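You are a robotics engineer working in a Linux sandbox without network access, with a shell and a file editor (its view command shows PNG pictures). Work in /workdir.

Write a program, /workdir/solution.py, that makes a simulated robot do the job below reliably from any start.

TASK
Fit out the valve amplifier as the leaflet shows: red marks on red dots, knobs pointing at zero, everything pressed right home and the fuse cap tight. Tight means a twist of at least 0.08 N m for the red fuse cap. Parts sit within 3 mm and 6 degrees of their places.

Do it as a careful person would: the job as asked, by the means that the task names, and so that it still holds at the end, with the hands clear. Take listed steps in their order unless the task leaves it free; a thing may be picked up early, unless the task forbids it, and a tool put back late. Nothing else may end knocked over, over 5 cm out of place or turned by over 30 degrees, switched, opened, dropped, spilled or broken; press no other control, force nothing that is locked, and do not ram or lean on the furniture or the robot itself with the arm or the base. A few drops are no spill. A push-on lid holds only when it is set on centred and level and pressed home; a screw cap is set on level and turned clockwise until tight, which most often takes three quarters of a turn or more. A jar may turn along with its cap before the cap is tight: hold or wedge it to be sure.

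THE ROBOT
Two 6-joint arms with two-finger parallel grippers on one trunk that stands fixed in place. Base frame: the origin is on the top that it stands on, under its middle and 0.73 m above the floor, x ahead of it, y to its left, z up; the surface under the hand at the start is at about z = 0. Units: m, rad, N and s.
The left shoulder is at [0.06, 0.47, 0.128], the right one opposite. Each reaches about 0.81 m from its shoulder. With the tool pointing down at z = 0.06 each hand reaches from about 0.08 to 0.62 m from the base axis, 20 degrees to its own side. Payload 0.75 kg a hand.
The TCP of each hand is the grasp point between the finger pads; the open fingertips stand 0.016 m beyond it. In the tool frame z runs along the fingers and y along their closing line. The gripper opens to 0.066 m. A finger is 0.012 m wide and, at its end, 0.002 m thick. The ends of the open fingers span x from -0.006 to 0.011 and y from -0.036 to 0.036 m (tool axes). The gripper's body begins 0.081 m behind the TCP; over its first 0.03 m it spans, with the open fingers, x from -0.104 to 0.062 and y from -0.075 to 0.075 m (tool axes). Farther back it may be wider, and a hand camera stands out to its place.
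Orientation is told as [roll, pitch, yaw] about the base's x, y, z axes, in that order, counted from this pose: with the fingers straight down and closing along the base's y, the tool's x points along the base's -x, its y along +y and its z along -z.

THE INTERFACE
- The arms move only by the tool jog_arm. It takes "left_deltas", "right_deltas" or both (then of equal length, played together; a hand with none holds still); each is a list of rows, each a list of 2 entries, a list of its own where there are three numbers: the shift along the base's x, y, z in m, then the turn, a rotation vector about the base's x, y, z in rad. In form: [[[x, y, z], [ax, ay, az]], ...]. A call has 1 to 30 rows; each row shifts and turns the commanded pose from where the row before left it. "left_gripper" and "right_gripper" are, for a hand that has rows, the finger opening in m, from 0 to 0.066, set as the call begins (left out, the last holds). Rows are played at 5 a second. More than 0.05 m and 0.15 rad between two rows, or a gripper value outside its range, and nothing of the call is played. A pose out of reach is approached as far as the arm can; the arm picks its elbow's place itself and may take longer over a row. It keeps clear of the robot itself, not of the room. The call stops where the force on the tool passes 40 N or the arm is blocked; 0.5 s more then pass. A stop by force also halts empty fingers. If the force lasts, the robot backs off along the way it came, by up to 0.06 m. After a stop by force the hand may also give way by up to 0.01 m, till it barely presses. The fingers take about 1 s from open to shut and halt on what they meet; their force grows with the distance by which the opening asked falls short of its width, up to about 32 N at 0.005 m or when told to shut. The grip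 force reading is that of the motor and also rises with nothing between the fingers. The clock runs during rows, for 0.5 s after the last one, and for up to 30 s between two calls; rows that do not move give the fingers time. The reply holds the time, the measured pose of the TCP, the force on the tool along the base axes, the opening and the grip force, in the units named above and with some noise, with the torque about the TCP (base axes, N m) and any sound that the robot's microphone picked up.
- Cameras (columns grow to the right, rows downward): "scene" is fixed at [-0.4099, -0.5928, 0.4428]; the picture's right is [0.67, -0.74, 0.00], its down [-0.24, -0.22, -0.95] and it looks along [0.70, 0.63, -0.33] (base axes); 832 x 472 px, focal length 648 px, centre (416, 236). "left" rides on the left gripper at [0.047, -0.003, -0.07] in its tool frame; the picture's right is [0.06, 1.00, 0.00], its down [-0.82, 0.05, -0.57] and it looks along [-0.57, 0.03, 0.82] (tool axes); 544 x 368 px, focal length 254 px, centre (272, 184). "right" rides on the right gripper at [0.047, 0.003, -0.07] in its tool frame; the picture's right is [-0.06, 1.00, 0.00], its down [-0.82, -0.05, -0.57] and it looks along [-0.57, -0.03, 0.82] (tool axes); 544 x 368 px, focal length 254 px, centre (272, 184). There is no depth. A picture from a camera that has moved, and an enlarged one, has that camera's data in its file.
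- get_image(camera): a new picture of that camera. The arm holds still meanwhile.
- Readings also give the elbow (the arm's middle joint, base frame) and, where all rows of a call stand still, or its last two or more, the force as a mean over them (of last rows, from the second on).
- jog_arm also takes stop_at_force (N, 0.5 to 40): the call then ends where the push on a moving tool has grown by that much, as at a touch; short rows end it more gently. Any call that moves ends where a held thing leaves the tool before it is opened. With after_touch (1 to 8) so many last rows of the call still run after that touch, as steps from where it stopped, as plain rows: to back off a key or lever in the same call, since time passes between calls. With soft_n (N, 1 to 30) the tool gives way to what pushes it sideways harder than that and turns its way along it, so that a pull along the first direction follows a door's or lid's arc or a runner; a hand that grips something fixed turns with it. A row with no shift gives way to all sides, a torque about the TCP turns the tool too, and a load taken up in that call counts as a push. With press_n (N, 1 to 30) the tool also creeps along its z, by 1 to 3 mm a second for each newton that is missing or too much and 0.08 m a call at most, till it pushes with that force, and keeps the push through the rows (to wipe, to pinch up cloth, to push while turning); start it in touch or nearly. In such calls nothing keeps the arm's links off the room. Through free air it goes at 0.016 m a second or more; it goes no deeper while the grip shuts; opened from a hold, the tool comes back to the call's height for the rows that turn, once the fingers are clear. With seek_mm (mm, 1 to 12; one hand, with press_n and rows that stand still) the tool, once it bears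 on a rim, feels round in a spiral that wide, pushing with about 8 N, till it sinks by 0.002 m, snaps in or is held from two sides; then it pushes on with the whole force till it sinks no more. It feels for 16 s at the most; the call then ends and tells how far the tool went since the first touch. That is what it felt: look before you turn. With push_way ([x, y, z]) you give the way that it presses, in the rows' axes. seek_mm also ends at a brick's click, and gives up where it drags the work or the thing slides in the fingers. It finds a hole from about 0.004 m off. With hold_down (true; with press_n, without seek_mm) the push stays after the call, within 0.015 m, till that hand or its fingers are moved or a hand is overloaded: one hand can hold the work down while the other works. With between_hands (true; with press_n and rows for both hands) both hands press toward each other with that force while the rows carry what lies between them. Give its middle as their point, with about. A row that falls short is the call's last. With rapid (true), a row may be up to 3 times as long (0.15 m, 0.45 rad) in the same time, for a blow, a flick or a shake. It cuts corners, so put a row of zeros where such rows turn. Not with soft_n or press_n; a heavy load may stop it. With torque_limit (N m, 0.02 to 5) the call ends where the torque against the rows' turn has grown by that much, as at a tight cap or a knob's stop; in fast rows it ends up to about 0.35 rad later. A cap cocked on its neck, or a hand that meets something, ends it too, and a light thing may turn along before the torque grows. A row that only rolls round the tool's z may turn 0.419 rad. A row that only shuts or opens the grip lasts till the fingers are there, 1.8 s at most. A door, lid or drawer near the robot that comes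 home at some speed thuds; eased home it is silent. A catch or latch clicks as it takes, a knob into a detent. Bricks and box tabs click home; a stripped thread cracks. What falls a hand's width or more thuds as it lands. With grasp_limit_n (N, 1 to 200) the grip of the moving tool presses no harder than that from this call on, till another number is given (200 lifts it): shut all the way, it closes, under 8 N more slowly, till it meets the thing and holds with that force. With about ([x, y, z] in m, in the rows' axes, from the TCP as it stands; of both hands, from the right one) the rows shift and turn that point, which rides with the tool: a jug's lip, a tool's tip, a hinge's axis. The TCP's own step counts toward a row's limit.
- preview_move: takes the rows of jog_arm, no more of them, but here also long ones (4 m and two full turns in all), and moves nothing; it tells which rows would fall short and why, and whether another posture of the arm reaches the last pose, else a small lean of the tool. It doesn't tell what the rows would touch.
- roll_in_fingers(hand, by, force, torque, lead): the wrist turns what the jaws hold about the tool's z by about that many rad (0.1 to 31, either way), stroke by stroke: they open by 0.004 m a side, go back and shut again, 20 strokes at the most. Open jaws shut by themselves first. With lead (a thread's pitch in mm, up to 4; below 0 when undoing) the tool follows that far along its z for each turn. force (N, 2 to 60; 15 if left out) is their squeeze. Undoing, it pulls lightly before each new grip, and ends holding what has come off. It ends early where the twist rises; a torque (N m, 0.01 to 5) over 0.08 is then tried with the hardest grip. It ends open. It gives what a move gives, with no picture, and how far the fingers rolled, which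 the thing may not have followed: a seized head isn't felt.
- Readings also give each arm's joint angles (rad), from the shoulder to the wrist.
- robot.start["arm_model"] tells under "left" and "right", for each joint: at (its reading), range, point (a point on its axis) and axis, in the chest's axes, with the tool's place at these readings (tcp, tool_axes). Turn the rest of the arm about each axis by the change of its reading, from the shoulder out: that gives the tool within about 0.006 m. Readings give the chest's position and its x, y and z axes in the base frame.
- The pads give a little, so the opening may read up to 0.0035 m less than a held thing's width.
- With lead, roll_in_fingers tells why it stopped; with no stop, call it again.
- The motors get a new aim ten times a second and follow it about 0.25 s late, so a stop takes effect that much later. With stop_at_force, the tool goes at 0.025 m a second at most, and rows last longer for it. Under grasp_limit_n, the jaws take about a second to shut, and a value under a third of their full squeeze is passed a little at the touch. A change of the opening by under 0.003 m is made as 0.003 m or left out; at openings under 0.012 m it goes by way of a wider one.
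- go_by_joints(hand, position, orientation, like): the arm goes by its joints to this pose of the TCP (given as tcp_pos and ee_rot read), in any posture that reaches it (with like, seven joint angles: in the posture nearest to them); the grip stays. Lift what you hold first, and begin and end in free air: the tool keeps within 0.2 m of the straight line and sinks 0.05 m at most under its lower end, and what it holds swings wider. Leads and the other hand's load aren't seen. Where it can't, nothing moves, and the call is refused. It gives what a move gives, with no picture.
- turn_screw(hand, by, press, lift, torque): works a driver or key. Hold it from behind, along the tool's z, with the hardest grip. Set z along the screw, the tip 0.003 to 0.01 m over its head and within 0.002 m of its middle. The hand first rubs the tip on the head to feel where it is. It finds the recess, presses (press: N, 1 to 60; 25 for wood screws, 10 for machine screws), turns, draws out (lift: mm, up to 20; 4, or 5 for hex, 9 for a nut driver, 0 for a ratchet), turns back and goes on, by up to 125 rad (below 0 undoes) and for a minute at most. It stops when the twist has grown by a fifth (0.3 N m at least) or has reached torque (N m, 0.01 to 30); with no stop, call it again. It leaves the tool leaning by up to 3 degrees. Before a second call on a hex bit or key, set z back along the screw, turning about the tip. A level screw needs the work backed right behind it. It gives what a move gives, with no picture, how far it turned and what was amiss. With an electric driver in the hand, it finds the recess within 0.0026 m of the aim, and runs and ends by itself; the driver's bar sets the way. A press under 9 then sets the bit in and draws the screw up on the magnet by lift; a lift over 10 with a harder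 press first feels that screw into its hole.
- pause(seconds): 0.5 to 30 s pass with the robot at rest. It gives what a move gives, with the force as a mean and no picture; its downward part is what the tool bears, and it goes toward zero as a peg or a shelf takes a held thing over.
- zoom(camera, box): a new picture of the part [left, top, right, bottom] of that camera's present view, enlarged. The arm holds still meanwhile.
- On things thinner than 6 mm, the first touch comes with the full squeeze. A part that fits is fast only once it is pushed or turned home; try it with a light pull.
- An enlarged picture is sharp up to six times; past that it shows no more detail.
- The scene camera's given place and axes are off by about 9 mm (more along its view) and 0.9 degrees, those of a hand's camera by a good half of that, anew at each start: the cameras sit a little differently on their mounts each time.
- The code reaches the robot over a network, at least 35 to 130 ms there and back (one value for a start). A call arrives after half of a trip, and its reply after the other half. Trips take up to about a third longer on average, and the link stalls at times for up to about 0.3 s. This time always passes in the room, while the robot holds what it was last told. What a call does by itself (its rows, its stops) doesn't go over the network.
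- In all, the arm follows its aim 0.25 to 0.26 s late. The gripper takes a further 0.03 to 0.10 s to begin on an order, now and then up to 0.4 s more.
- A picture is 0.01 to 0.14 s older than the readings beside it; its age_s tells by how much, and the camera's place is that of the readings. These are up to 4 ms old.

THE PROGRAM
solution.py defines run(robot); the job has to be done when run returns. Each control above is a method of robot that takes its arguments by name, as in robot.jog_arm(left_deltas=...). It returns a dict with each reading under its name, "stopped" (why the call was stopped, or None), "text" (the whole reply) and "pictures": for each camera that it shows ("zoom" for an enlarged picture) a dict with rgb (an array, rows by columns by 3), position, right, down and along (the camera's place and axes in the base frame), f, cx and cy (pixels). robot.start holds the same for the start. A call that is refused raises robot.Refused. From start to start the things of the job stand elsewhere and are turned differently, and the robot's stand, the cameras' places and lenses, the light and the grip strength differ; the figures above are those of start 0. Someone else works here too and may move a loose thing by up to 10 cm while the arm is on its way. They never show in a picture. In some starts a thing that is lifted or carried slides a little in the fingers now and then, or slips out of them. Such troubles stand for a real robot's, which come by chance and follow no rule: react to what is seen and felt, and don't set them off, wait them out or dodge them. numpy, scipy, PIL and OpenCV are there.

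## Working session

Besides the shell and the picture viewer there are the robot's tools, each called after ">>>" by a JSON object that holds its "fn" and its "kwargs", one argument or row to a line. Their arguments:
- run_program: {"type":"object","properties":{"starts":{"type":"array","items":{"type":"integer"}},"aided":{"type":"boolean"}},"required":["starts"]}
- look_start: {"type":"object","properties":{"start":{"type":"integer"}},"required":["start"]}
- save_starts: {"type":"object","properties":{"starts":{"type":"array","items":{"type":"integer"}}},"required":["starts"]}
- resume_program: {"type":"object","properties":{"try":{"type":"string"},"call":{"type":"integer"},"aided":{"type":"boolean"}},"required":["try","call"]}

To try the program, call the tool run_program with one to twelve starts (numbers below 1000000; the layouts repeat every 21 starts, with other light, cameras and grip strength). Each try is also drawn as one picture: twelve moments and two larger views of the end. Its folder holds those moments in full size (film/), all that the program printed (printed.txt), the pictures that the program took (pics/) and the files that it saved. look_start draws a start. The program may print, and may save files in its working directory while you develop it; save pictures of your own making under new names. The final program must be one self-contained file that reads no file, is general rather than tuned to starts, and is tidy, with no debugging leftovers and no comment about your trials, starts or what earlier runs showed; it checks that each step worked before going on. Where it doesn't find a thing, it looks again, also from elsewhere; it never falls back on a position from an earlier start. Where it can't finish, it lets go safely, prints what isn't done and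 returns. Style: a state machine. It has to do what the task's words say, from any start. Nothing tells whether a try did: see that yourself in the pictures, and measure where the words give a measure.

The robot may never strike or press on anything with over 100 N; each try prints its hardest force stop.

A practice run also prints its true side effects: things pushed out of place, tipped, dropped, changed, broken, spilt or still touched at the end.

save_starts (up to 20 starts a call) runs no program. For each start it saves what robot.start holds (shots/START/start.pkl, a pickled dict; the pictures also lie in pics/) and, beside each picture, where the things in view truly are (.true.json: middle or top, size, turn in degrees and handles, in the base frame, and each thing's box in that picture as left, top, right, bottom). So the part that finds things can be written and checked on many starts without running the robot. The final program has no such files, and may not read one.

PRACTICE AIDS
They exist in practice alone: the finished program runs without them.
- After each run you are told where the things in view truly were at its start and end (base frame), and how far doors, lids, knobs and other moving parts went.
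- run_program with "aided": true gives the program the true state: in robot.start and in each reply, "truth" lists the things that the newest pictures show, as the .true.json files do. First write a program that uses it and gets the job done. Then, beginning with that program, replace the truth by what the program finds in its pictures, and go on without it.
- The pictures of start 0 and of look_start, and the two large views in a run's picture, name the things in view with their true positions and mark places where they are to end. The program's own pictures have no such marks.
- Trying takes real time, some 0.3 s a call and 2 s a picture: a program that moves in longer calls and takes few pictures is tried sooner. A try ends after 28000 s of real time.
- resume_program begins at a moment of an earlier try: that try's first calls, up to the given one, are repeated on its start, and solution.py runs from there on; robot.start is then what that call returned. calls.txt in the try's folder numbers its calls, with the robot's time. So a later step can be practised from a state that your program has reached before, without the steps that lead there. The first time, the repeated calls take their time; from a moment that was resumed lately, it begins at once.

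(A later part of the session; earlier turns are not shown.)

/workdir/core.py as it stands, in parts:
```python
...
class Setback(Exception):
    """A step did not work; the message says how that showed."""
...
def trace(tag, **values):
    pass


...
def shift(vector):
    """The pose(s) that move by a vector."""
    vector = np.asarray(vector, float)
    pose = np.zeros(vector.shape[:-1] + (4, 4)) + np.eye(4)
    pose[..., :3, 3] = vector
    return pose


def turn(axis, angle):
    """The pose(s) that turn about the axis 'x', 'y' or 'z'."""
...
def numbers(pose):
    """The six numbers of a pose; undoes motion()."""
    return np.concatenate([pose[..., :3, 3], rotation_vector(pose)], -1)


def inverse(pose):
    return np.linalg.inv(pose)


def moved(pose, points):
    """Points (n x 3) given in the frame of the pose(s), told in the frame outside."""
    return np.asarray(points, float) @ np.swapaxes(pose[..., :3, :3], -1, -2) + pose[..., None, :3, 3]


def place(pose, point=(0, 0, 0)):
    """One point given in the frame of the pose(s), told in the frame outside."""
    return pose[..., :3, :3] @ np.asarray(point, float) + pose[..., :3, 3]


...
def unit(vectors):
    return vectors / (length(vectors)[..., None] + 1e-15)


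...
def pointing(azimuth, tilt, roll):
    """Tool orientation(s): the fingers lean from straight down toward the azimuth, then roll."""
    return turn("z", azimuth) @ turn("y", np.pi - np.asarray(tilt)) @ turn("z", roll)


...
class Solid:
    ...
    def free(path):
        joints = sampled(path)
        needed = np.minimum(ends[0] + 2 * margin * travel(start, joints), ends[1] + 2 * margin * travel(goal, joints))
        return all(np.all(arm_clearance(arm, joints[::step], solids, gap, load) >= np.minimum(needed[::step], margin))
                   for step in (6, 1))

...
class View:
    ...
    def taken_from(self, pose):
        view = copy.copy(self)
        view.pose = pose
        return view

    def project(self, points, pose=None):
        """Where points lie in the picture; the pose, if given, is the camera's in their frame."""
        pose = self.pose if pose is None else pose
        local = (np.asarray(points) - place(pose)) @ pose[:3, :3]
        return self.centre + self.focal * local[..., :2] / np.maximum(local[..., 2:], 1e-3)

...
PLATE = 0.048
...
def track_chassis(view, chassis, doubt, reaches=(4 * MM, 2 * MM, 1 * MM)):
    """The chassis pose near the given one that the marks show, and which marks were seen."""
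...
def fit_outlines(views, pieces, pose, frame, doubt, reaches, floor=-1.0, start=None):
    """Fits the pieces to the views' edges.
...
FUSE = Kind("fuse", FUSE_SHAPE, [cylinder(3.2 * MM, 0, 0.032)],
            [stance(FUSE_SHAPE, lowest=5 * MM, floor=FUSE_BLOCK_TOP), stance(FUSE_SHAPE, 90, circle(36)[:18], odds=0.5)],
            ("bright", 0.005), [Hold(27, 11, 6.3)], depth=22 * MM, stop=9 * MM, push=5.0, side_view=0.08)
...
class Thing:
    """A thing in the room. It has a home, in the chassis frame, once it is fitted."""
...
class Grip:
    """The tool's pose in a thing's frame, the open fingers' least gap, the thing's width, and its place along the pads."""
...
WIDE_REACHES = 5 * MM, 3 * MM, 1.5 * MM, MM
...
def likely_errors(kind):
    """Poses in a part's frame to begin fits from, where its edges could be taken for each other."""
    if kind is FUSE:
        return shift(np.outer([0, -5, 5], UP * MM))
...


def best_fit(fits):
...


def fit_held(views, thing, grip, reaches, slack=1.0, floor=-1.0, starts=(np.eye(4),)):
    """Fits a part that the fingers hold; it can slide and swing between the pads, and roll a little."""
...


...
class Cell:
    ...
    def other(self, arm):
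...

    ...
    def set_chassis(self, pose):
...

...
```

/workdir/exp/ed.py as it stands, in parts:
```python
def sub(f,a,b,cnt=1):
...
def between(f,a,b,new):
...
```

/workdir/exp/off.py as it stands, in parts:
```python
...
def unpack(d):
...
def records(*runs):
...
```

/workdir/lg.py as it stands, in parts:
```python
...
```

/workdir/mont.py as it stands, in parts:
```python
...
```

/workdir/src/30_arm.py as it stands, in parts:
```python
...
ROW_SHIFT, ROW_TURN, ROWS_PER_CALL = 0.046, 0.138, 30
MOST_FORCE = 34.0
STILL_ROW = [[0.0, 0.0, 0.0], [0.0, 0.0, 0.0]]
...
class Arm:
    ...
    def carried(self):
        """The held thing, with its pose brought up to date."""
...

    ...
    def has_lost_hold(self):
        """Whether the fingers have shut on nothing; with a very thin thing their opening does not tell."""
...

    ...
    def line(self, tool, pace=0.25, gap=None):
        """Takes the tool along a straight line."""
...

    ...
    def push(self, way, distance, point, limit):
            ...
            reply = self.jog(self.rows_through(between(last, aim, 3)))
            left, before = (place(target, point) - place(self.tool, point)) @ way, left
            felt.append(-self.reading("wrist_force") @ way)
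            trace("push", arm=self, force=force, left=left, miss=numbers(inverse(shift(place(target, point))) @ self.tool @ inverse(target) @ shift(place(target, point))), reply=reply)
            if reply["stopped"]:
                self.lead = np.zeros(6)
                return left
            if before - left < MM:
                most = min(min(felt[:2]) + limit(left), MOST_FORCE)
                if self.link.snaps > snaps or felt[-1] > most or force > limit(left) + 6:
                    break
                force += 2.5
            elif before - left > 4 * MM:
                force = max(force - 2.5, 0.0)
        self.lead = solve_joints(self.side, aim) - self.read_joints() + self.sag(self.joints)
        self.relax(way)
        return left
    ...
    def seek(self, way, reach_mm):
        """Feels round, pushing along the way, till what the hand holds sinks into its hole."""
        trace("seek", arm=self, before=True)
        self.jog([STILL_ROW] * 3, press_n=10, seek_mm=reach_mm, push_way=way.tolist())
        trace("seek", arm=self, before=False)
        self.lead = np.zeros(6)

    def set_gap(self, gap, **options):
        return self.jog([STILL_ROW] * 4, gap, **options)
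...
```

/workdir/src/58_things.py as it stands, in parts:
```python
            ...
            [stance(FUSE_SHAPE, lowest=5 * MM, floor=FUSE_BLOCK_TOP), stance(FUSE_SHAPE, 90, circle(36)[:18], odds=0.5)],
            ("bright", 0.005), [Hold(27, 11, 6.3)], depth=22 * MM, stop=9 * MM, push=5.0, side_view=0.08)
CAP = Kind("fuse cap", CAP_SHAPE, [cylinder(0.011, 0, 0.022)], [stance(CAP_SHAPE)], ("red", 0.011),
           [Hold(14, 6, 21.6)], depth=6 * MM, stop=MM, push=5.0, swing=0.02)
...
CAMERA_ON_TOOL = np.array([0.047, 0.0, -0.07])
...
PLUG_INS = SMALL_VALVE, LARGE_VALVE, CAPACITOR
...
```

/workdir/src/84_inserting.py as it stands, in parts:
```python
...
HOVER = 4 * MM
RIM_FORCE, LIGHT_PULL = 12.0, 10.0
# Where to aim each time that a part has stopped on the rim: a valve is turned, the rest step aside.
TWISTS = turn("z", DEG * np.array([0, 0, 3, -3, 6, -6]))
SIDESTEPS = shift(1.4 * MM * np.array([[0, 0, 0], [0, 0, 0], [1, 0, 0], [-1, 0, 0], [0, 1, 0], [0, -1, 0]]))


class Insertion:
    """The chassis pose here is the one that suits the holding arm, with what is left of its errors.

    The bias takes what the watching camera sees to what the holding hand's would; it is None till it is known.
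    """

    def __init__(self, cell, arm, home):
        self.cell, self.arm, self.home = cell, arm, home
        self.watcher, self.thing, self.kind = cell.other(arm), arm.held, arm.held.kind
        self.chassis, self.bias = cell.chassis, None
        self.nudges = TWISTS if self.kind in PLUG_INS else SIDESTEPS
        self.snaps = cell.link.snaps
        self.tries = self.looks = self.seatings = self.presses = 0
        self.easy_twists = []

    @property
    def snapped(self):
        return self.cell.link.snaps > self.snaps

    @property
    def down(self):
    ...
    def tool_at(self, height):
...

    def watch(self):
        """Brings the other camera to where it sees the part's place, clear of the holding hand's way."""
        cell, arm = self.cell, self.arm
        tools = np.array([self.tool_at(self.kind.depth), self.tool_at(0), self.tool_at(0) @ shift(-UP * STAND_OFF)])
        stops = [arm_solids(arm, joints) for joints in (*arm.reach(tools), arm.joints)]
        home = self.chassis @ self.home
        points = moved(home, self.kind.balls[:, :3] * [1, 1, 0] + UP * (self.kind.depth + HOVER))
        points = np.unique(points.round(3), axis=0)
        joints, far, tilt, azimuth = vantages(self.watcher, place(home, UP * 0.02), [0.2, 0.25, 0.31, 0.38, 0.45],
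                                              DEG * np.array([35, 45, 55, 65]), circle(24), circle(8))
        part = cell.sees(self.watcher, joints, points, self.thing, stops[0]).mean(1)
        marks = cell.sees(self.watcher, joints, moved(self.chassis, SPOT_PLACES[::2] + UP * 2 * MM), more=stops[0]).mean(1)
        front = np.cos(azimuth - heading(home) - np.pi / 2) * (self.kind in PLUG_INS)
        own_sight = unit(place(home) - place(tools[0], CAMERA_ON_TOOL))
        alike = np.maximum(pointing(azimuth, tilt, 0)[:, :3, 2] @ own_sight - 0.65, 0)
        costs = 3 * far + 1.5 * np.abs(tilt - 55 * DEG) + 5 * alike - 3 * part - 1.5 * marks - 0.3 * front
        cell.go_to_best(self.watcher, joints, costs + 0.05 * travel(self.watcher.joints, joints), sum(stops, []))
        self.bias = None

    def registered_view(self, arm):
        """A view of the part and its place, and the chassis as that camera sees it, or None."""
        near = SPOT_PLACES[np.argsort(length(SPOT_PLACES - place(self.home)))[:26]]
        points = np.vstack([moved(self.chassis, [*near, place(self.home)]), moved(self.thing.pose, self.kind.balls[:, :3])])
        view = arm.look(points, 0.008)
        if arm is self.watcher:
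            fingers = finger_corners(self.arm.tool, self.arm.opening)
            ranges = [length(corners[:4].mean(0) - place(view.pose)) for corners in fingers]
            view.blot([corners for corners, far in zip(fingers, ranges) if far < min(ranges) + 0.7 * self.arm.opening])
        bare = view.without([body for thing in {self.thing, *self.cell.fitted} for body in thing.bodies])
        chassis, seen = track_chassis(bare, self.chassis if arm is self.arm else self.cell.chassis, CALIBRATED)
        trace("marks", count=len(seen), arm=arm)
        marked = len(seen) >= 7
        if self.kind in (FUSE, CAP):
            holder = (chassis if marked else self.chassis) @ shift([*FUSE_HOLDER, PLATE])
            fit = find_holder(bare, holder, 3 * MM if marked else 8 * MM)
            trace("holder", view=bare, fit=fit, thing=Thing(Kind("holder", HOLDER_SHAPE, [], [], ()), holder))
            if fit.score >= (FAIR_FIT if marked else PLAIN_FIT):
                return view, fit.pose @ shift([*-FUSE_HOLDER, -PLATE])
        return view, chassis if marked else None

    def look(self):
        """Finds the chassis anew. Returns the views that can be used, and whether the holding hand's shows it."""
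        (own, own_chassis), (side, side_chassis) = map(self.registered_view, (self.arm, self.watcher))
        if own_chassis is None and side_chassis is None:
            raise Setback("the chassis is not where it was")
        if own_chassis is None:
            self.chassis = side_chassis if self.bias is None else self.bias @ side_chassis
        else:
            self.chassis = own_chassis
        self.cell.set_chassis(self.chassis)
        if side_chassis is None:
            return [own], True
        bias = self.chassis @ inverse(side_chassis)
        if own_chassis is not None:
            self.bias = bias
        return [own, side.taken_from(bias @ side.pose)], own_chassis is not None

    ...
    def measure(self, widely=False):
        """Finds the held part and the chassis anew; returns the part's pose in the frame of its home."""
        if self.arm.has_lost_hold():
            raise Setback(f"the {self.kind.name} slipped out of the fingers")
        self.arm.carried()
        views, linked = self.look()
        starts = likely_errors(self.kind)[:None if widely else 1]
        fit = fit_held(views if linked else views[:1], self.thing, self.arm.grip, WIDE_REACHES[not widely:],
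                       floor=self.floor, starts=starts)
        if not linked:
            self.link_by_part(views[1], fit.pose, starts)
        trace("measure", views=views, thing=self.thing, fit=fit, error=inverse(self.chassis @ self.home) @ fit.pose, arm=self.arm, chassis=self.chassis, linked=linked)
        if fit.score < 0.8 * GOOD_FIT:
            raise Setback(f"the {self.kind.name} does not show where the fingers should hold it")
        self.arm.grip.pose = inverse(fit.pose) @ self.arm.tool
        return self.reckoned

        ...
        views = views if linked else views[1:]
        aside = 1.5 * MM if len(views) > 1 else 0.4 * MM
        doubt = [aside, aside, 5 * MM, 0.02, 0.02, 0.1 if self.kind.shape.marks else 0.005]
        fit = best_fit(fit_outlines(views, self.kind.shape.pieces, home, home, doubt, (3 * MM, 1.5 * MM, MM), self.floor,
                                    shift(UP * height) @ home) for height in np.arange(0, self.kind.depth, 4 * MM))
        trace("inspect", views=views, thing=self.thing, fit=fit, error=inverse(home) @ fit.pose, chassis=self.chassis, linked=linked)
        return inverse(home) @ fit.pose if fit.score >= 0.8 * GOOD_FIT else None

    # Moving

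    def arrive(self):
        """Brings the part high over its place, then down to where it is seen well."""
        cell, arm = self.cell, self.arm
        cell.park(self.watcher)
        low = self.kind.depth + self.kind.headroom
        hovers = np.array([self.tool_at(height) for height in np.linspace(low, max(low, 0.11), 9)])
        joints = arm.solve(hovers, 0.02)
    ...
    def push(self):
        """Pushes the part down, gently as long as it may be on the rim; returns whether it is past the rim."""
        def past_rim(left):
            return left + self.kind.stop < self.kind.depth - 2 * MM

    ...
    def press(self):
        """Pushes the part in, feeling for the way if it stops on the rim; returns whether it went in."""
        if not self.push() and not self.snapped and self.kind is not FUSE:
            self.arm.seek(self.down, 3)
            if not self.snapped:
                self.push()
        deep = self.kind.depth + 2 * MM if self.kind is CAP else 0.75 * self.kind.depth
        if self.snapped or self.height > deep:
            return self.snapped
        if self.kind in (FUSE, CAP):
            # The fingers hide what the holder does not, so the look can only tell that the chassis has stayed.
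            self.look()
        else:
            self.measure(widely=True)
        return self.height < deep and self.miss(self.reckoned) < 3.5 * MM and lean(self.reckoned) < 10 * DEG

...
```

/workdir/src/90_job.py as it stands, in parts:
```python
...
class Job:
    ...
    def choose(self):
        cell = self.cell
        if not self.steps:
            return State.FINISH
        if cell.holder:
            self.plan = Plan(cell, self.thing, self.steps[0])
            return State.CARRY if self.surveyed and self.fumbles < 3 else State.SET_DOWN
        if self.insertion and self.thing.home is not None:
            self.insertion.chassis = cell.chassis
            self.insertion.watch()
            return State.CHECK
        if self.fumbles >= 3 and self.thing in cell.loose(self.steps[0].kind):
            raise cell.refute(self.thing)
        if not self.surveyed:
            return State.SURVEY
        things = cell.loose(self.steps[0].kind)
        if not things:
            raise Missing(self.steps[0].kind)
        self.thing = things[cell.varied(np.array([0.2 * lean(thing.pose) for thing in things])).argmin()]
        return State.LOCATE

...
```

View /workdir/v/a.png

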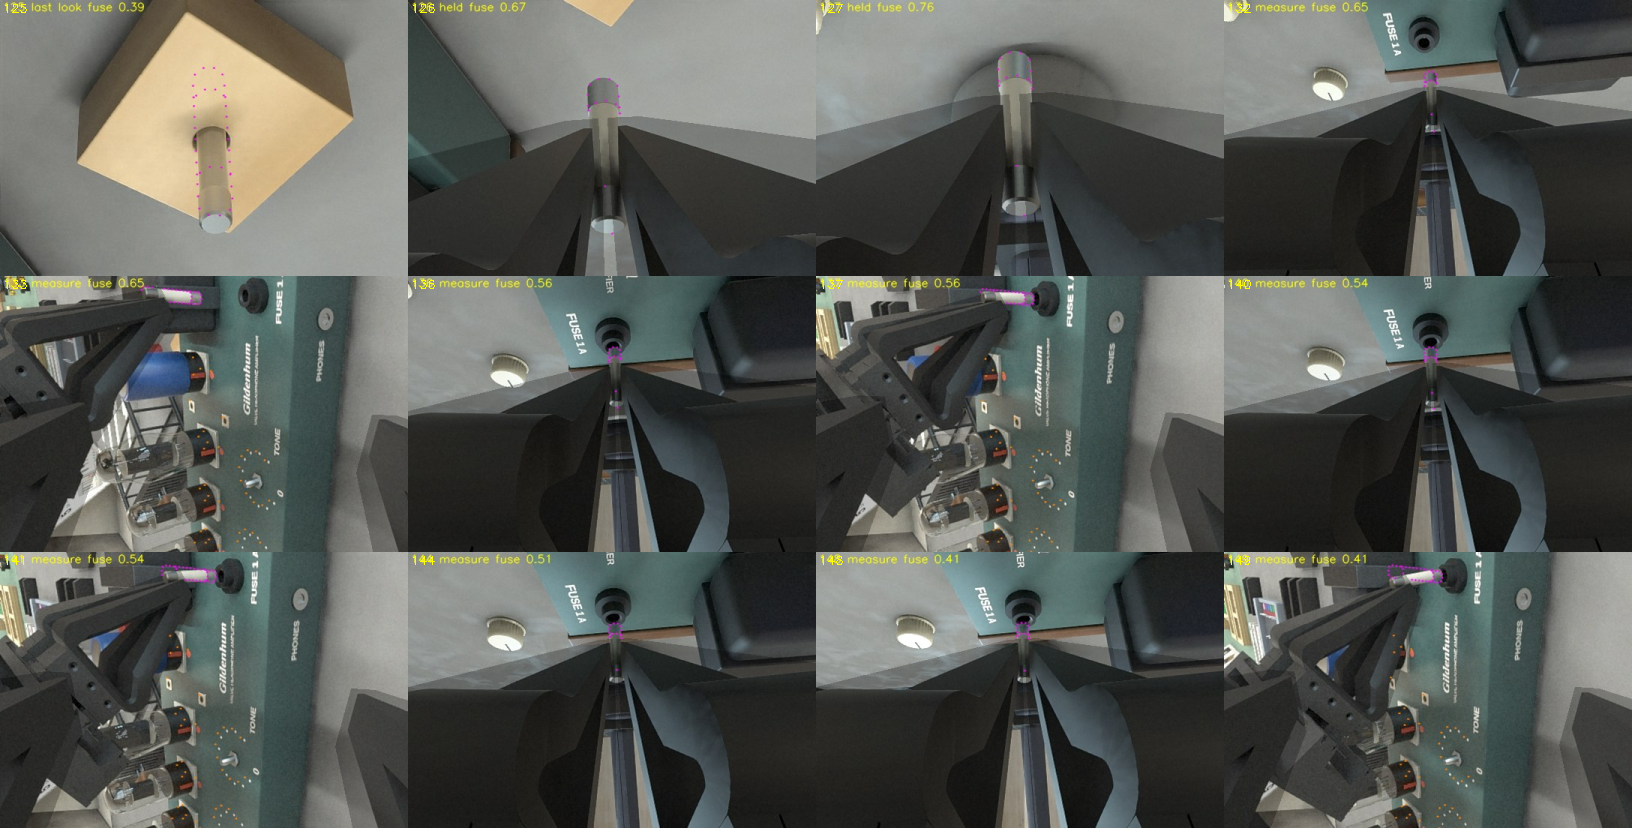

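```bash
cd /workdir && grep -l "held thing left" runs/02[5-9]*/log.txt | while read f; do echo $f $(grep -c "!! stopped.*held thing left" $f); done; sed -n '1058,1063p' runs/029_start49/calls.txt | cut -c1-260; ls runs/029_start49/film | head -20; python3 mont.py v/a.png 3 0.62 runs/029_start49/t/217.jpg runs/029_start49/t/219.jpg runs/029_start49/t/234.jpg $(ls runs/029_start49/film/*.png runs/029_start49/film/*.jpg 2>/dev/null | sed -n '7,9p')
```

```text
runs/029_start49/log.txt 3
1058 1525.3 s jog_arm
1059 1525.4 s get_image
1060 1525.7 s preview_move
1061 1532.3 s jog_arm
1062 1533.0 s jog_arm
1063 1533.1 s preview_move
00_0s.png
01_55s.png
02_130s.png
03_228s.png
04_351s.png
05_542s.png
06_838s.png
07_1037s.png
08_1277s.png
09_1577s.png
10_2049s.png
11_2385s.png
```

View /workdir/v/a.png

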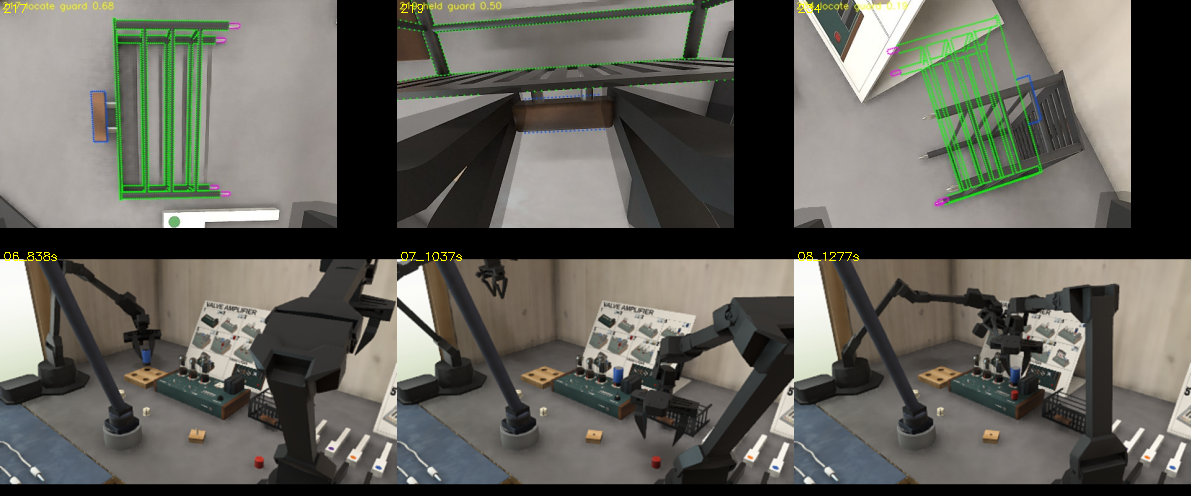

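```bash
cd /workdir && ls runs/029_start46 | head -20; for s in 46 52; do grep -E "SETBACK FINISH" runs/029_start$s/log.txt | cut -c1-200 | head -3; done; echo; grep -n "out of reach" runs/029_start45/log.txt | cut -c1-220 | head -3; python3 lg.py 029_start50 925 995 | head -30; python3 lg.py 029_start54 570 580 | head; for r in 02[5-9]; do ls -d runs/${r}_* 2>/dev/null | wc -l; done
```

```text
calls.pkl
calls.txt
cp
film
film.png
log.txt
pics
printed.txt
records.pkl
solution.py
t
[607|1051] SETBACK FINISH Missing the valve block has to be looked for | put_away:2855 set_down:2249
[621|1068] SETBACK FINISH Missing the valve block has to be looked for | put_away:2855 set_down:2249
[641|1096] SETBACK FINISH Missing the valve block has to be looked for | put_away:2855 set_down:2249
[649|1045] SETBACK FINISH Missing the valve block has to be looked for | put_away:2855 set_down:2249
[669|1074] SETBACK FINISH Missing the valve block has to be looked for | put_away:2855 set_down:2249
[686|1097] SETBACK FINISH Missing the valve block has to be looked for | put_away:2855 set_down:2249

421:[792|1164] SETBACK FIND_CHASSIS Setback the left arm was held up: out of reach | find_chassis:2682 park:1817 go:1795 follow:414 play:410
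[925|1336] beside [186] guard 0.41 d [-0.1 -4.3 -0.4 0.5 -0.6 -0] 
[925|1336] measure [187, 188] guard 0.40 d [1.1 1.3 -1 0.6 -0.6 -0.1] marks [5, 14] ERR [0.3 -4.1 3.2 0.5 -0.7 0.2] TRUE [0 -0 15] yaw 1 tilt 1
[932|1346] beside [189] guard 0.40 d [-0.2 -0.4 -0.1 -0.1 0.1 -0.2] 
[932|1346] measure [190, 191] guard 0.39 d [0.1 0.5 -0.1 0.2 -0 0.1] marks [0, 13] ERR [1.9 0.1 2.5 -0.1 -0.2 -0.2] TRUE [-2 -5 14] yaw 1 tilt 0
[939|1357] SETBACK ALIGN Setback the chassis is not where it was | align:2761 align:2444 measure:2396 look:2366
[939|1357] == RECOVER guard cpu 120
   push 0.5:-5
[944|1364] == FIND_CHASSIS guard cpu 120
[950|1372] chassis right 23 [380.2 15.7 0.2 0.1 0 -86.6] ([0.38, 0.016, 0.048], -87.0)
[950|1372] == CHOOSE guard cpu 122
[950|1372] == CARRY guard cpu 122
[950|1372] place cost=0.255 index=inf
[956|1384] swung [192] guard 0.44 d [-1.1 -1.4 0.9 -0.6 0.6 0.1] (stayed 0.44)
[956|1384] held [193] guard 0.43 d [-0.6 -1.1 0.6 -0.4 0.4 0] (slid 0.44 kept 0.43)
[963|1392] beside [194] guard 0.42 d [0.2 -0.4 0.6 -0.1 -0.1 -0.3] 
[963|1392] measure [195, 196] guard 0.46 d [-0.2 -0.5 0.2 -0.2 0.1 -0.1] marks [0, 17] ERR [2.3 0.6 99.9 0.2 -0.7 -0.3] TRUE [-2 -1 111] yaw 0 tilt 1
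[964|1394] == ALIGN guard cpu 123
[971|1406] beside [197] guard 0.30 d [1.5 -1.7 1 0.6 0.4 0.7] 
[971|1406] measure [198, 199] guard 0.38 d [-0.6 0.4 0.3 0.1 0.2 0.3] marks [5, 18] ERR [-1.2 0 3.8 0 0.3 0.6] TRUE [0 -0 15] yaw 1 tilt 0
[978|1416] beside [200] guard 0.35 d [-0.4 0.5 0.8 0.7 -0.4 -0.6] 
[978|1416] measure [201, 202] guard 0.39 d [1.4 1.3 -1 0.5 -0.7 -0.2] marks [5, 18] ERR [1.5 1.1 3.3 0.4 -0.7 -0.4] TRUE [-1 -0 16] yaw 0 tilt 1
[985|1427] beside [203] guard 0.31 d [0.4 -2.8 2.1 0 0.8 0.5] 
[985|1427] measure [204, 205] guard 0.39 d [-1.5 -1 1.2 -0.4 0.7 0.3] marks [5, 18] ERR [-2.4 -1.1 4.2 -0.3 1 -0] TRUE [0 1 15] yaw 0 tilt 1
[992|1437] beside [206] guard 0.33 d [-0.2 0.1 0.4 0.6 -0.4 -0.7] 
[992|1437] measure [207, 208] guard 0.37 d [1.3 1.1 -1 0.4 -0.6 -0] marks [5, 18] ERR [2.1 0.7 1.7 0.4 -0.7 0.4] TRUE [-1 1 13] yaw 1 tilt 1
[992|1437] SETBACK ALIGN Setback the guard does not come to rest over its place | align:2761 align:2448
[992|1437] == RECOVER guard cpu 123
   push 0.7:-4 -3.1:-5
[570|830] == CHECK capacitor cpu 100
[572|830] inspect [108, 109] capacitor 0.40 d [-0.6 -0.5 0.8 -1.9 0.8 0.8] marks [19, 8] ERR [-0.6 -0.5 0.5 -1.9 0.8 0.8] TRUE [-0 0 -0] yaw 0 tilt 1
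[572|830] DONE capacitor legs 5 snapped True presses 0 tries 0 TRUE [-0 0 -0] yaw 0 tilt 1
[572|830] == CHOOSE fuse cpu 100
[572|830] == LOCATE fuse cpu 100
[577|836] locate [110] fuse 0.25 d [21.5 12.9 0.3 0.1 -0 0] 
[577|836] SETBACK LOCATE Missing the fuse has to be looked for | locate:2723 locate:2117
[577|836] == RECOVER fuse cpu 100
[577|836] == FIND_CHASSIS fuse cpu 100
33
```

```bash
cd /workdir && cat src/50_view.py; cat exp/ed.py; sed -n 1,104p src/54_shapes.py | grep -vE "^\s*$" | tail -62
```

```text
# ------------------------------------------------------------------------------------------------
# Pictures
# ------------------------------------------------------------------------------------------------

# The corners of a finger as x, y (from its pad) and z in the tool's frame.
FINGER_OUTLINE = MM * np.array([
    [x, y, z] for z, xs, ys in ((17, (-6, 10), (-1.5, 4)), (-10, (-14, 17), (-1, 15)), (-55, (-25, 30), (0, 32)))
    for x in xs for y in ys])


def finger_corners(tool, opening):
    """For each finger the points that enclose it."""
    return [moved(tool, (FINGER_OUTLINE + [0, opening / 2, 0]) * [1, side, 1]) for side in (1, -1)]


class View:
    """A hand camera's picture, the pose of that camera, and where the picture is of use."""

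    def __init__(self, picture, arm):
        self.rgb = picture["rgb"].astype(np.float32)
        self.focal = picture["f"]
        self.centre = np.array([picture["cx"], picture["cy"]]) - 0.5
        self.size = np.array(self.rgb.shape[1::-1])
        self.arm, self.motors, self.opening = arm, arm.read_joints(), arm.opening
        self.tool = arm.tool
        self.pose = self.tool @ arm.mount
        self.smoothed = {}
        self.free = np.ones(self.rgb.shape[:2], np.uint8)
        self.blot(finger_corners(self.tool, self.opening))

    def blot(self, bodies):
        """Leaves out what the bodies, each given by its corners, cover."""
        self.free = self.free.copy()
        for corners in bodies:
            if ((corners - place(self.pose)) @ self.pose[:3, 2]).max() > 0.02:
                pixels = np.clip(self.project(corners), -2e4, 2e4)
                cv2.fillConvexPoly(self.free, cv2.convexHull(np.round(pixels).astype(np.int32)), 0)
        self.inner = cv2.erode(self.free, np.ones((7, 7), np.uint8), borderValue=0)

    def without(self, bodies):
        view = copy.copy(self)
        view.blot(bodies)
        return view

    def taken_from(self, pose):
        view = copy.copy(self)
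        view.pose = pose
        return view

    def project(self, points, pose=None):
        """Where points lie in the picture; the pose, if given, is the camera's in their frame."""
        pose = self.pose if pose is None else pose
        local = (np.asarray(points) - place(pose)) @ pose[:3, :3]
        return self.centre + self.focal * local[..., :2] / np.maximum(local[..., 2:], 1e-3)

    def rays(self, pixels):
        flat = (np.asarray(pixels, float) - self.centre) / self.focal
        return np.concatenate([flat, np.ones_like(flat[..., :1])], -1) @ self.pose[:3, :3].T

    def on_level(self, pixels, height):
        """The points at a height that lie behind the pixels."""
        rays = self.rays(pixels)
        return place(self.pose) + rays * (height - self.pose[2, 3]) / np.minimum(rays[..., 2:], -1e-3)

    def shows(self, pixels):
        return sample(self.free, pixels, cv2.INTER_NEAREST) > 0

    def shows_well(self, pixels):
        return sample(self.inner, pixels, cv2.INTER_NEAREST) > 0

    def logs(self, blur):
        """The logarithms of the colours, blurred by about so many pixels."""
        level = round(2 * np.log2(max(blur, 0.6)))
        if level not in self.smoothed:
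            self.smoothed[level] = np.log(cv2.GaussianBlur(self.rgb, (0, 0), 2 ** (level / 2)) + 12)
        return self.smoothed[level]


def sample(image, pixels, method=cv2.INTER_LINEAR):
    """The image's values at the pixels (... x 2), zero outside it."""
    flat = np.asarray(pixels, np.float32).reshape(-1, 2)
    count = len(flat)
    padded = np.zeros((count // 1024 + 1, 1024, 2), np.float32)
    padded.reshape(-1, 2)[:count] = np.clip(flat, -10, 1e4)
    values = cv2.remap(image, padded, None, method).reshape(-1, *image.shape[2:])[:count]
    return values.reshape(np.shape(pixels)[:-1] + image.shape[2:])


def plane(xs, ys, z):
    """The points of a level raster, rows by columns."""
    x, y = np.meshgrid(xs, ys)
    return np.stack([x, y, np.full_like(x, z)], -1)


def peak_offset(before, at, after):
    """Where between its neighbours a sampled peak lies."""
    return np.clip(0.5 * (before - after) / np.minimum(before - 2 * at + after, -1e-9), -1, 1)
def sub(f,a,b,cnt=1):
    f='/workdir/'+(f if '/' in f else 'src/'+f); s=open(f).read(); assert a in s,(f,a); open(f,'w').write(s.replace(a,b,cnt))
def between(f,a,b,new):
    f='/workdir/'+(f if '/' in f else 'src/'+f); s=open(f).read(); i=s.index(a); j=s.index(b,i) if b else len(s); open(f,'w').write(s[:i]+new+s[j:])
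        share = -start / np.where(slope == 0, 1e-12, slope)
        return np.where(slope < 0, share, 0).max(1) < np.where(slope >= 0, share, 1).min(1).clip(max=1)
def pins(places, depth=16, radius=1.55):
    return [Piece(lathe([(-depth, 0.6), (1.1 - depth, radius), (0, radius)], *place / MM, sides=12), "any", 0.7)
            for place in places]
def red_rib(radius, bottom, top):
    return Piece(brick((-1.7, 1.7), (-radius - 0.6, -radius + 0.2), (bottom, top)), "red", 3.0)
def mica(height):
    return Piece(lathe([(height - 0.35, 11), (height + 0.35, 11)]), "bright", 0.7, make="flat")
def glass(profile):
    return Piece(lathe(profile), "any", 0.4, "glass")
@dataclass(eq=False)
class Shape:
    """The body looks the same all round its z axis, if there are marks; the marks tell its turn."""
    body: list
    marks: list = field(default_factory=list)
    @property
    def pieces(self):
        return self.body + self.marks
    @cached_property
    def corners(self):
        return np.vstack([piece.corners for piece in self.pieces])
    @cached_property
    def middle(self):
        return (self.corners.min(0) + self.corners.max(0)) / 2
def knob_shape(radius):
    return Shape([Piece(lathe([(0, radius + 1.7), (2.5, radius + 1.7)]), "cream"),
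                  Piece(lathe([(2.5, radius), (17.8, radius), (19, radius - 1.2)]), "cream", 0.7),
                  Piece(lathe([(19, radius - 1.2)]), "bright", make="flat")],
                 [Piece(brick((-0.8, 0.8), (-radius + 0.5, -1), (19, 19.15)), "dark", 3.0),
                  Piece(brick((-0.8, 0.8), (-radius - 0.3, -radius), (3, 18)), "dark", 2.0)])
def guard_shape():
    feet = [(-77, -28), (77, -28), (77, 28), (-77, 28)]
    return Shape([Piece(rod((*foot, 0), (*foot, 104.5), 3.5).corners, "dark") for foot in feet]
                 + [Piece(rod((*a, z), (*b, z), 1.8).corners, "dark", 0.5) for a, b in zip(feet, feet[1:] + feet[:1])
                    for z in (26, 52, 78)]
                 + [Piece(brick((-81, 81), (-31.5, 31.5), (104.5, 106.5)), "dark"),
                    Piece(brick((-24, 24), (-6, 6), (118, 132)), "wood", 3.0)]
                 + [Piece(brick((x - 3, x + 3), (-23, 23), (106.5,)), "bright", 0.5, make="flat")
                    for x in np.arange(-5.5, 6) * 11.85]
                 + pins(MM * np.array(feet), 11, 2.0))
VALVE_BASE = Piece(lathe([(0, 14.8), (0.5, 15.3), (20, 15.3)]), "dark", 1.5)
SMALL_VALVE_SHAPE = Shape([VALVE_BASE, glass([(20, 14), (24, 14.5), (62, 14.5), (69, 11), (73, 3)]), mica(30.8), mica(54)],
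                          [red_rib(15.3, 1.7, 13.3), *pins(VALVE_PINS)])
LARGE_VALVE_SHAPE = Shape([VALVE_BASE, glass([(20, 14.3), (47, 18.8), (55, 19.4), (64, 16.8), (72, 13)]),
                           glass([(72, 13), (81, 12.5), (88, 8), (90, 2)]), mica(31), mica(72)],
                          [red_rib(15.3, 1.7, 13.3), *pins(VALVE_PINS)])
CAPACITOR_SHAPE = Shape([Piece(lathe([(0, 14.6), (0.8, 15.4), (14, 15.4)]), "dark"),
                         Piece(lathe([(14, 16.8), (60, 16.8), (62, 15)]), "blue")],
                        [red_rib(15.4, 1, 13), *pins(CAPACITOR_PINS)])
FUSE_SHAPE = Shape([Piece(lathe([(bottom, 3.15), (top, 3.15)], sides=16), "any")
                    for bottom, top in ((0, 6), (6, 26), (26, 32))])
CAP_SHAPE = Shape([Piece(lathe([(0, 10.8), (20.5, 10.8), (22, 9.5)]), "red")])
LARGE_KNOB_SHAPE, SMALL_KNOB_SHAPE, GUARD_SHAPE = knob_shape(15.8), knob_shape(10.8), guard_shape()
BLOCK_TOP, FUSE_BLOCK_TOP = 21 * MM, 16 * MM
BLOCK_HOLES = MM * np.array([[x, y, 21] for x in (-33, 33) for y in (-33, 33)])
VALVE_BLOCK_SHAPE = Shape([Piece(brick((-62, 62), (-62, 62), (0, 21)), "wood")]
                          + [Piece(lathe([(21, 12)], x, y), "dark", make="flat") for x, y, _ in BLOCK_HOLES / MM])
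FUSE_BLOCK_SHAPE = Shape([Piece(brick((-20, 20), (-20, 20), (0, 16)), "wood"),
                          Piece(brick((-20, 20), (-20, 20), (16,)), "bright", make="flat")])
HOLDER_SHAPE = Shape([Piece(lathe([(0, 10), (5, 10)]), "dark"), Piece(lathe([(5, 6.5), (11, 6.5)]), "any")])
LEAFLET_SHAPE = Shape([Piece([[x, y, z] for x in (-210, 210) for y, z in ((-96, 2), (96, 265))], "bright", make="flat")])
```

```bash
cd /workdir/exp && sed -n 1,60p off.py | cut -c1-200 | grep -E "^def |^from|^import" ; cat > f53.py <<'EOF'
from off import *
rs=[r for r in records('029_start53') if r['tag']=='measure' and r['kind']=='fuse']
ims=[]
for r in rs:
    vs=[unpack(v) for v in r['views']]; th=Thing(FUSE,r['prior']); g=Grip(**r['grip'])
    for name,v in (('own',vs[:1]),('side',vs[1:]),('both',vs)):
        f=fit_held(v,th,g,WIDE_REACHES[1:],floor=PLATE+0.011)
        print(r['n'],name,'%.2f'%f.score,np.round(numbers(inverse(th.pose)@f.pose)*([1000]*3+[57.3]*3),1),f.support.round(2),(f.amount*1000).round())
r=rs[-1]; v=unpack(r['views'][1])
p=v.project(moved(r['pose'],[[0,0,0.016]]))[0].astype(int)
im=(v.rgb*(0.5+0.5*v.free[...,None])).astype(np.uint8)[max(p[1]-50,0):p[1]+60,p[0]-90:p[0]+90]
cv2.imwrite('/workdir/v/a.png',cv2.resize(im,None,fx=4,fy=4)[...,::-1])
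EOF
python3 f53.py
```

```text
import sys; sys.path[:0]=['/workdir','/workdir/exp']
from core import *
import pickle, time, json, glob
from PIL import Image
def arms_for(start):
def save(name,im): Image.fromarray(np.clip(im,0,255).astype(np.uint8)).save('/workdir/v/'+name)
def sheet(name,ims,cols,scale=1.0):
def dots(im,px,col=(255,0,255),r=1):
def text(im,t,y=14,col=(255,255,0)): cv2.putText(im,str(t),(3,y),cv2.FONT_HERSHEY_SIMPLEX,0.5,col,1,cv2.LINE_AA)
def u8(v): return np.ascontiguousarray(np.clip(v.rgb,0,255).astype(np.uint8))
def unpack(d):
def load(path): return [unpack(d) for d in pickle.load(open(path,'rb'))]
def rect(v,T,xr,yr,ppm=6,gamma=0.7,gridstep=5):
def overlay(v,pieces,pose,floor=-1,im=None,gamma=0.75):
def records(*runs):
def n6(pose): x=numbers(pose); return np.r_[x[:3]*1000,np.degrees(x[3:])].round(1)
def crop(v,im,pts,pad=0.25,size=360):
def closeup(v,shape,pose,floor=-1,size=360,label='',pieces=None,gamma=0.7):
[132, 133] own 0.47 [ 0.1 -0.   0.3 -0.2 -0.9 -0. ] [0.51 0.5  0.  ] [18. 11.  2.]
[132, 133] side 0.74 [-0.2  0.7 -0.4 -0.8 -3.8  0. ] [0.82 0.81 0.23] [18. 35.  8.]
[132, 133] both 0.64 [-0.4  0.2 -0.7 -0.8 -3.6  0. ] [0.67 0.74 0.17] [36. 44. 11.]
[136, 137] own 0.54 [ 0.6 -0.2  0.2 -0.4 -1.7 -0. ] [0.64 0.48 0.  ] [18. 10.  2.]
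[136, 137] side 0.58 [ 0.1  0.3 -0.4 -0.7 -3.2  0. ] [0.54 0.62 0.47] [18. 36. 10.]
[136, 137] both 0.56 [ 0.  -0.  -0.5 -0.7 -3.   0. ] [0.59 0.59 0.32] [36. 47. 12.]
[140, 141] own 0.54 [ 1.3 -0.4  1.1 -0.2 -0.3 -0. ] [0.68 0.44 0.  ] [18. 11.  2.]
[140, 141] side 0.53 [ 0.3  0.3  0.3 -0.8 -3.7  0. ] [0.45 0.59 0.46] [18. 36. 12.]
[140, 141] both 0.54 [ 0.2 -0.1 -0.  -0.9 -3.6  0. ] [0.57 0.56 0.38] [36. 47. 14.]
[144, 145] own 0.50 [-0.8  0.1 -0.5  0.3  1.9  0. ] [0.63 0.4  0.  ] [18. 11.  2.]
[144, 145] side 0.52 [-0.4  0.5  0.4 -0.4 -2.   0. ] [0.63 0.54 0.38] [18. 36. 17.]
[144, 145] both 0.51 [-0.4 -0.2 -0.2 -0.3 -2.3  0.1] [0.62 0.49 0.34] [36. 46. 19.]
[148, 149] own 0.50 [-1.   0.6 -0.8  0.6  2.6 -0. ] [0.59 0.45 0.  ] [18. 11.  2.]
[148, 149] side 0.39 [ 0.8  0.2 -0.3 -1.  -4.7  0.1] [0.47 0.38 0.32] [18. 38. 20.]
[148, 149] both 0.41 [ 0.5  0.1 -0.3 -1.1 -4.4  0.1] [0.52 0.38 0.29] [36. 47. 23.]
```

View /workdir/v/a.png

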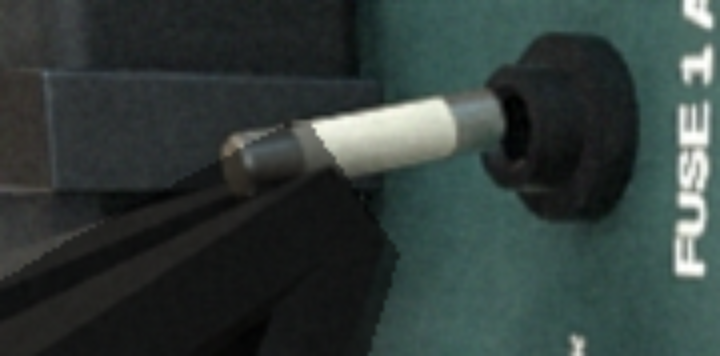

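```bash
cd /workdir/exp && cat > e30.py <<'EOF'
from ed import *
I='84_inserting.py'
between(I,'class Insertion:','    @property\n    def snapped','''class Insertion:
    """The chassis has one pose that suits the holding arm, with what is left of its errors, and one as it is watched."""

    def __init__(self, cell, arm, home):
        self.cell, self.arm, self.home = cell, arm, home
        self.watcher, self.thing, self.kind = cell.other(arm), arm.held, arm.held.kind
        self.chassis = self.watched = cell.chassis
        self.nudges = TWISTS if self.kind in PLUG_INS else SIDESTEPS
        self.snaps = cell.link.snaps
        self.tries = self.looks = self.seatings = self.presses = 0
        self.easy_twists = []

''')
sub(I,'''    def watch(self):
        """Brings the other camera to where it sees the part's place, clear of the holding hand's way."""''',
'''    def watch(self, unlike=None):
        """Brings the other camera to where it sees the part's place, clear of the holding hand's way.

        It looks from another side than the holding hand's camera does, or than the given view.
        """''')
sub(I,'''        own_sight = unit(place(home) - place(tools[0], CAMERA_ON_TOOL))
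        alike = np.maximum(pointing(azimuth, tilt, 0)[:, :3, 2] @ own_sight - 0.65, 0)
''','''        sight = unit(place(home) - (place(unlike.pose) if unlike else place(tools[0], CAMERA_ON_TOOL)))
        alike = np.maximum(pointing(azimuth, tilt, 0)[:, :3, 2] @ sight - 0.65, 0) * (3 if unlike else 1)
''')
sub(I,'''sum(stops, []))
        self.bias = None
''','''sum(stops, []))
''')
sub(I,'''    def registered_view(self, arm):
        """A view of the part and its place, and the chassis as that camera sees it, or None."""''',
'''    def registered_view(self, arm, expected):
        """A view of the part and its place, and the chassis as that camera sees it, or None."""''')
sub(I,"track_chassis(bare, self.chassis if arm is self.arm else self.cell.chassis, CALIBRATED)","track_chassis(bare, expected, CALIBRATED, (5 * MM, 3 * MM, 2 * MM, MM))")
sub(I,"holder = (chassis if marked else self.chassis) @ shift","holder = (chassis if marked else expected) @ shift")
between(I,'    def look(self):','    # Moving','''    def side_views(self):
        """The watching camera's view, if it shows the chassis, placed to suit the holding arm."""
        view, chassis = self.registered_view(self.watcher, self.watched)
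        if chassis is None:
            return []
        self.watched = chassis
        return [view.taken_from(self.chassis @ inverse(chassis) @ view.pose)]

    def look(self):
        """Finds the chassis anew. Returns the holding hand's view, whether that shows it, and the side views."""
        own, chassis = self.registered_view(self.arm, self.chassis)
        linked = chassis is not None
        if linked:
            self.chassis = chassis
        sides = self.side_views()
        if not linked and not sides:
            raise Setback("the chassis is not where it was")
        self.cell.set_chassis(self.chassis if linked else self.watched)
        return own, linked, sides

    def second_side_views(self, first):
        """A view from yet another side, if one can be had."""
        views = []
        with suppress(NoWay):
            self.watch(unlike=first)
            views = self.side_views()
            self.watch()
        return views

    def link_by_part(self, sides, pose, starts):
        """Shifts the chassis, and the side views with it, till they show the part's tips where the pose has them.

        One view alone does not tell how far away they are.
        """
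        tips = pose @ shift(self.kind.tips.mean(0))
        doubt = [3 * MM, 3 * MM, 3 * MM, 0.01, 0.01, 0.15 if self.kind.shape.marks else 0.01]
        fit = best_fit(fit_outlines(sides, self.kind.shape.pieces, pose, tips, doubt, WIDE_REACHES, self.floor, pose @ start)
                       for start in starts)
        trace("beside", views=sides, thing=Thing(self.kind, pose), fit=fit)
        change = (place(tips) - place(fit.pose, self.kind.tips.mean(0))) * (fit.score >= 0.8 * GOOD_FIT)
        if len(sides) == 1:
            sight = unit(place(tips) - place(sides[0].pose))
            change -= sight * (sight @ change)
        self.chassis = shift(change) @ self.chassis
        return [view.taken_from(shift(change) @ view.pose) for view in sides]

    def measure(self, widely=False, roughly=False):
        """Finds the held part and the chassis anew; returns the part's pose in the frame of its home."""
        if self.arm.has_lost_hold():
            raise Setback(f"the {self.kind.name} slipped out of the fingers")
        self.arm.carried()
        own, linked, sides = self.look()
        starts = likely_errors(self.kind)[:None if widely else 1]
        fit_to = partial(fit_held, thing=self.thing, grip=self.arm.grip, reaches=WIDE_REACHES[not widely:],
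                         floor=self.floor, starts=starts)
        if not linked:
            if widely and not roughly:
                sides += self.second_side_views(sides[0])
            sides = self.link_by_part(sides, fit_to([own]).pose, starts)
        fit = fit_to([own, *sides])
        trace("measure", views=[own, *sides], thing=self.thing, fit=fit, error=inverse(self.chassis @ self.home) @ fit.pose, arm=self.arm, chassis=self.chassis, linked=linked)
        if fit.score < 0.8 * GOOD_FIT:
            raise Setback(f"the {self.kind.name} does not show where the fingers should hold it")
        self.arm.grip.pose = inverse(fit.pose) @ self.arm.tool
        return self.reckoned

    def inspect(self):
        """The pose of the released part in the frame of its home, or None if it does not show there."""
        own, linked, sides = self.look()
        home, views = self.chassis @ self.home, [own] * linked + sides
        aside = 1.5 * MM if len(views) > 1 else 0.4 * MM
        doubt = [aside, aside, 5 * MM, 0.02, 0.02, 0.1 if self.kind.shape.marks else 0.005]
        fit = best_fit(fit_outlines(views, self.kind.shape.pieces, home, home, doubt, (3 * MM, 1.5 * MM, MM), self.floor,
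                                    shift(UP * height) @ home) for height in np.arange(0, self.kind.depth, 4 * MM))
        trace("inspect", views=views, thing=self.thing, fit=fit, error=inverse(home) @ fit.pose, chassis=self.chassis, linked=linked)
        return inverse(home) @ fit.pose if fit.score >= 0.8 * GOOD_FIT else None

''')
sub(I,'''        self.look()
        arm.line(self.tool_at(low), 0.2)
        self.measure(widely=True)
''','''        _, linked, _ = self.look()
        if not linked:
            self.chassis = self.watched
        arm.line(self.tool_at(low), 0.2)
        self.measure(widely=True, roughly=True)
''')
sub(I,"return left + self.kind.stop < self.kind.depth - 2 * MM","return left + self.kind.stop < PAST_RIM * self.kind.depth")
sub(I,'''            self.arm.seek(self.down, 3)
            if not self.snapped:
                self.push()
        deep = self.kind.depth + 2 * MM if self.kind is CAP else 0.75 * self.kind.depth
''','''            sunk = self.arm.seek(self.down, 3)
            if sunk > (1 - PAST_RIM) * self.kind.depth and not self.snapped:
                self.push()
        deep = self.kind.depth + 2 * MM if self.kind is CAP else PAST_RIM * self.kind.depth
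''')
sub(I,'''RIM_FORCE, LIGHT_PULL = 12.0, 10.0
# Where to aim each time that a part has stopped on the rim: a valve is turned, the rest step aside.
TWISTS = turn("z", DEG * np.array([0, 0, 3, -3, 6, -6]))
SIDESTEPS = shift(1.4 * MM * np.array([[0, 0, 0], [0, 0, 0], [1, 0, 0], [-1, 0, 0], [0, 1, 0], [0, -1, 0]]))
''','''RIM_FORCE, LIGHT_PULL = 12.0, 10.0
# A part is past the rim when no more than this share of its way is left.
PAST_RIM = 0.75
# Where to aim each time that a part has stopped on the rim: a valve is turned, the rest step aside.
TWISTS = turn("z", DEG * np.array([0, 0, 4, -4, 8, -8]))
SIDESTEPS = shift(1.4 * MM * np.array([[0, 0, 0], [0, 0, 0], [1, 0, 0], [-1, 0, 0], [0, 1, 0], [0, -1, 0]]))
''')
A='30_arm.py'
sub(A,"most = min(min(felt[:2]) + limit(left), MOST_FORCE)","most = min(min(*felt[:2], IDLE_FORCE) + limit(left), MOST_FORCE)")
sub(A,"MOST_FORCE = 34.0","IDLE_FORCE, MOST_FORCE = 4.0, 34.0")
sub(A,'''        """Feels round, pushing along the way, till what the hand holds sinks into its hole."""
        trace("seek", arm=self, before=True)
''','''        """Feels round, pushing along the way, till what the hand holds sinks into its hole; returns how far it sank."""
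        trace("seek", arm=self, before=True)
        before = place(self.tool)
''')
sub(A,'''        trace("seek", arm=self, before=False)
        self.lead = np.zeros(6)
''','''        trace("seek", arm=self, before=False)
        self.lead = np.zeros(6)
        return (place(self.tool) - before) @ way
''')
sub('58_things.py',"push=5.0, side_view=0.08)","push=5.0, side_view=0.08, swing=0.005)")
J='90_job.py'
sub(J,"self.insertion.chassis = cell.chassis\n","self.insertion.chassis = self.insertion.watched = cell.chassis\n")
EOF
python3 e30.py; cd ..; grep -h -A3 "SEEK" runs/029_start4[5-9]/log.txt runs/029_start5*/log.txt | grep -E "SEEK|push F" | cut -c1-110 | head -30
```

```text
[871|1317] SEEK moved [-2.5  1.8 -0.9] [-2.3 -1.6  0.3]
   push F0 left 19.8 [ 0.1 -0.2 19.8 -4.4  0.8 -0.3] [ 2.7 -1.8 12.6]  
   push F2 left 19.9 [ 0.1 -0.1 19.9 -5.   3.5  0.4] [-1.6  2.7 13.7]  
   push F5 left 19.8 [ 0.1  0.  19.8 -3.5  5.7  0.3] [-1.8  2.3 17.9]  
[965|1491] SEEK moved [ 0.3  1.3 -6.6] [-1.5 -1.3  1.1]
   push F0 left 11.9 [ 2.2 -0.4 11.9 -1.8 -8.3  6.7] [1.2 0.3 7.7]  
   push F2 left 11.0 [  3.1  -0.9  11.   -5.1 -11.4   6.3] [ 1.4  0.2 10.4]  
   push F5 left 10.5 [  3.4  -1.3  10.5  -6.3 -12.1   5.1] [ 3.2 -1.2 11.8]  
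[431|690] SEEK moved [ 1.  -2.5 -1.5] [-2.4 -1.5 -0.8]
   push F0 left 20.8 [-0.1  0.1 20.8 -8.  -1.1  6.5] [ 4.  -2.4 16.1]  
   push F2 left 20.8 [ 0.   0.1 20.8 -8.  -1.1  6.5] [ 0.5  2.4 16.8]  
   push F5 left 20.7 [ 0.1  0.  20.7 -5.3  0.5  6.1] [-4.4  6.7 18.2]  
[723|1017] SEEK moved [ 2.7 -3.3 -9.3] [-0.8 -0.5  0.1]
   push F0 left 6.6 [ 0.   0.1  6.6  0.   0.  -0. ] [-0.8  1.7 10.3]  
   push F2 left 6.4 [ 0.1  0.1  6.4 -0.1 -2.  -0.1] [-2.3  3.1 11.8]  
   push F5 left 6.3 [ 0.1  0.1  6.3 -0.1 -2.  -0.1] [-1.4  1.6 15.4]  
[162|285] SEEK moved [-6.2 -0.9 -4.7] [-0.1 -1.5  1.7]
   push F0 left 12.8 [ 0.1  0.  12.8 -3.5 -3.3 -1.1] [ 6.7 -4.6 15.4]  
   push F2 left 12.8 [ 0.1  0.1 12.8 -6.3 -5.6 -4. ] [ 5.9 -3.7 17.6]  
   push F5 left 12.8 [ 0.1  0.1 12.8 -6.3 -5.6 -4. ] [ 4.1 -2.8 19.2]  
[638|958] SEEK moved [ 1.  -3.9 -7. ] [-2.6 -0.9 -1.5]
   push F0 left 10.6 [-0.  -0.4 10.6 -1.9 -0.5  0. ] [ 2.4 -5.4  9.2]  
   push F2 left 10.6 [ 0.1 -0.5 10.6 -5.2 -4.2  1.1] [ 3.2 -5.4 10.4]  
   push F5 left 10.5 [ 0.1 -0.5 10.5 -5.1 -4.1  3.1] [-2.8  2.7  8.8]  
[504|766] SEEK moved [-0.3 -1.5 -6.8] [-2.4  0.5 -0.5]
   push F0 left 14.9 [ 0.2 -0.7 14.9 -4.9 -0.9  0.8] [ 4.  -3.7  8.3]  
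   push F2 left 14.9 [ 0.3 -1.  14.8 -9.5 -3.6  0.5] [-1.1  2.3  6.3]  
   push F5 left 14.0 [ 0.2 -1.  13.9 -9.5 -3.7  2.5] [ 3.  -4.3 12. ]  
[1046|1520] SEEK moved [ 5.8 -2.1 -9.7] [-1.  -0.7 -0.1]
   push F0 left 3.2 [ 1.3 -1.2  3.2 -7.  -7.3  2.1] [1.6 0.9 9.7]  
```

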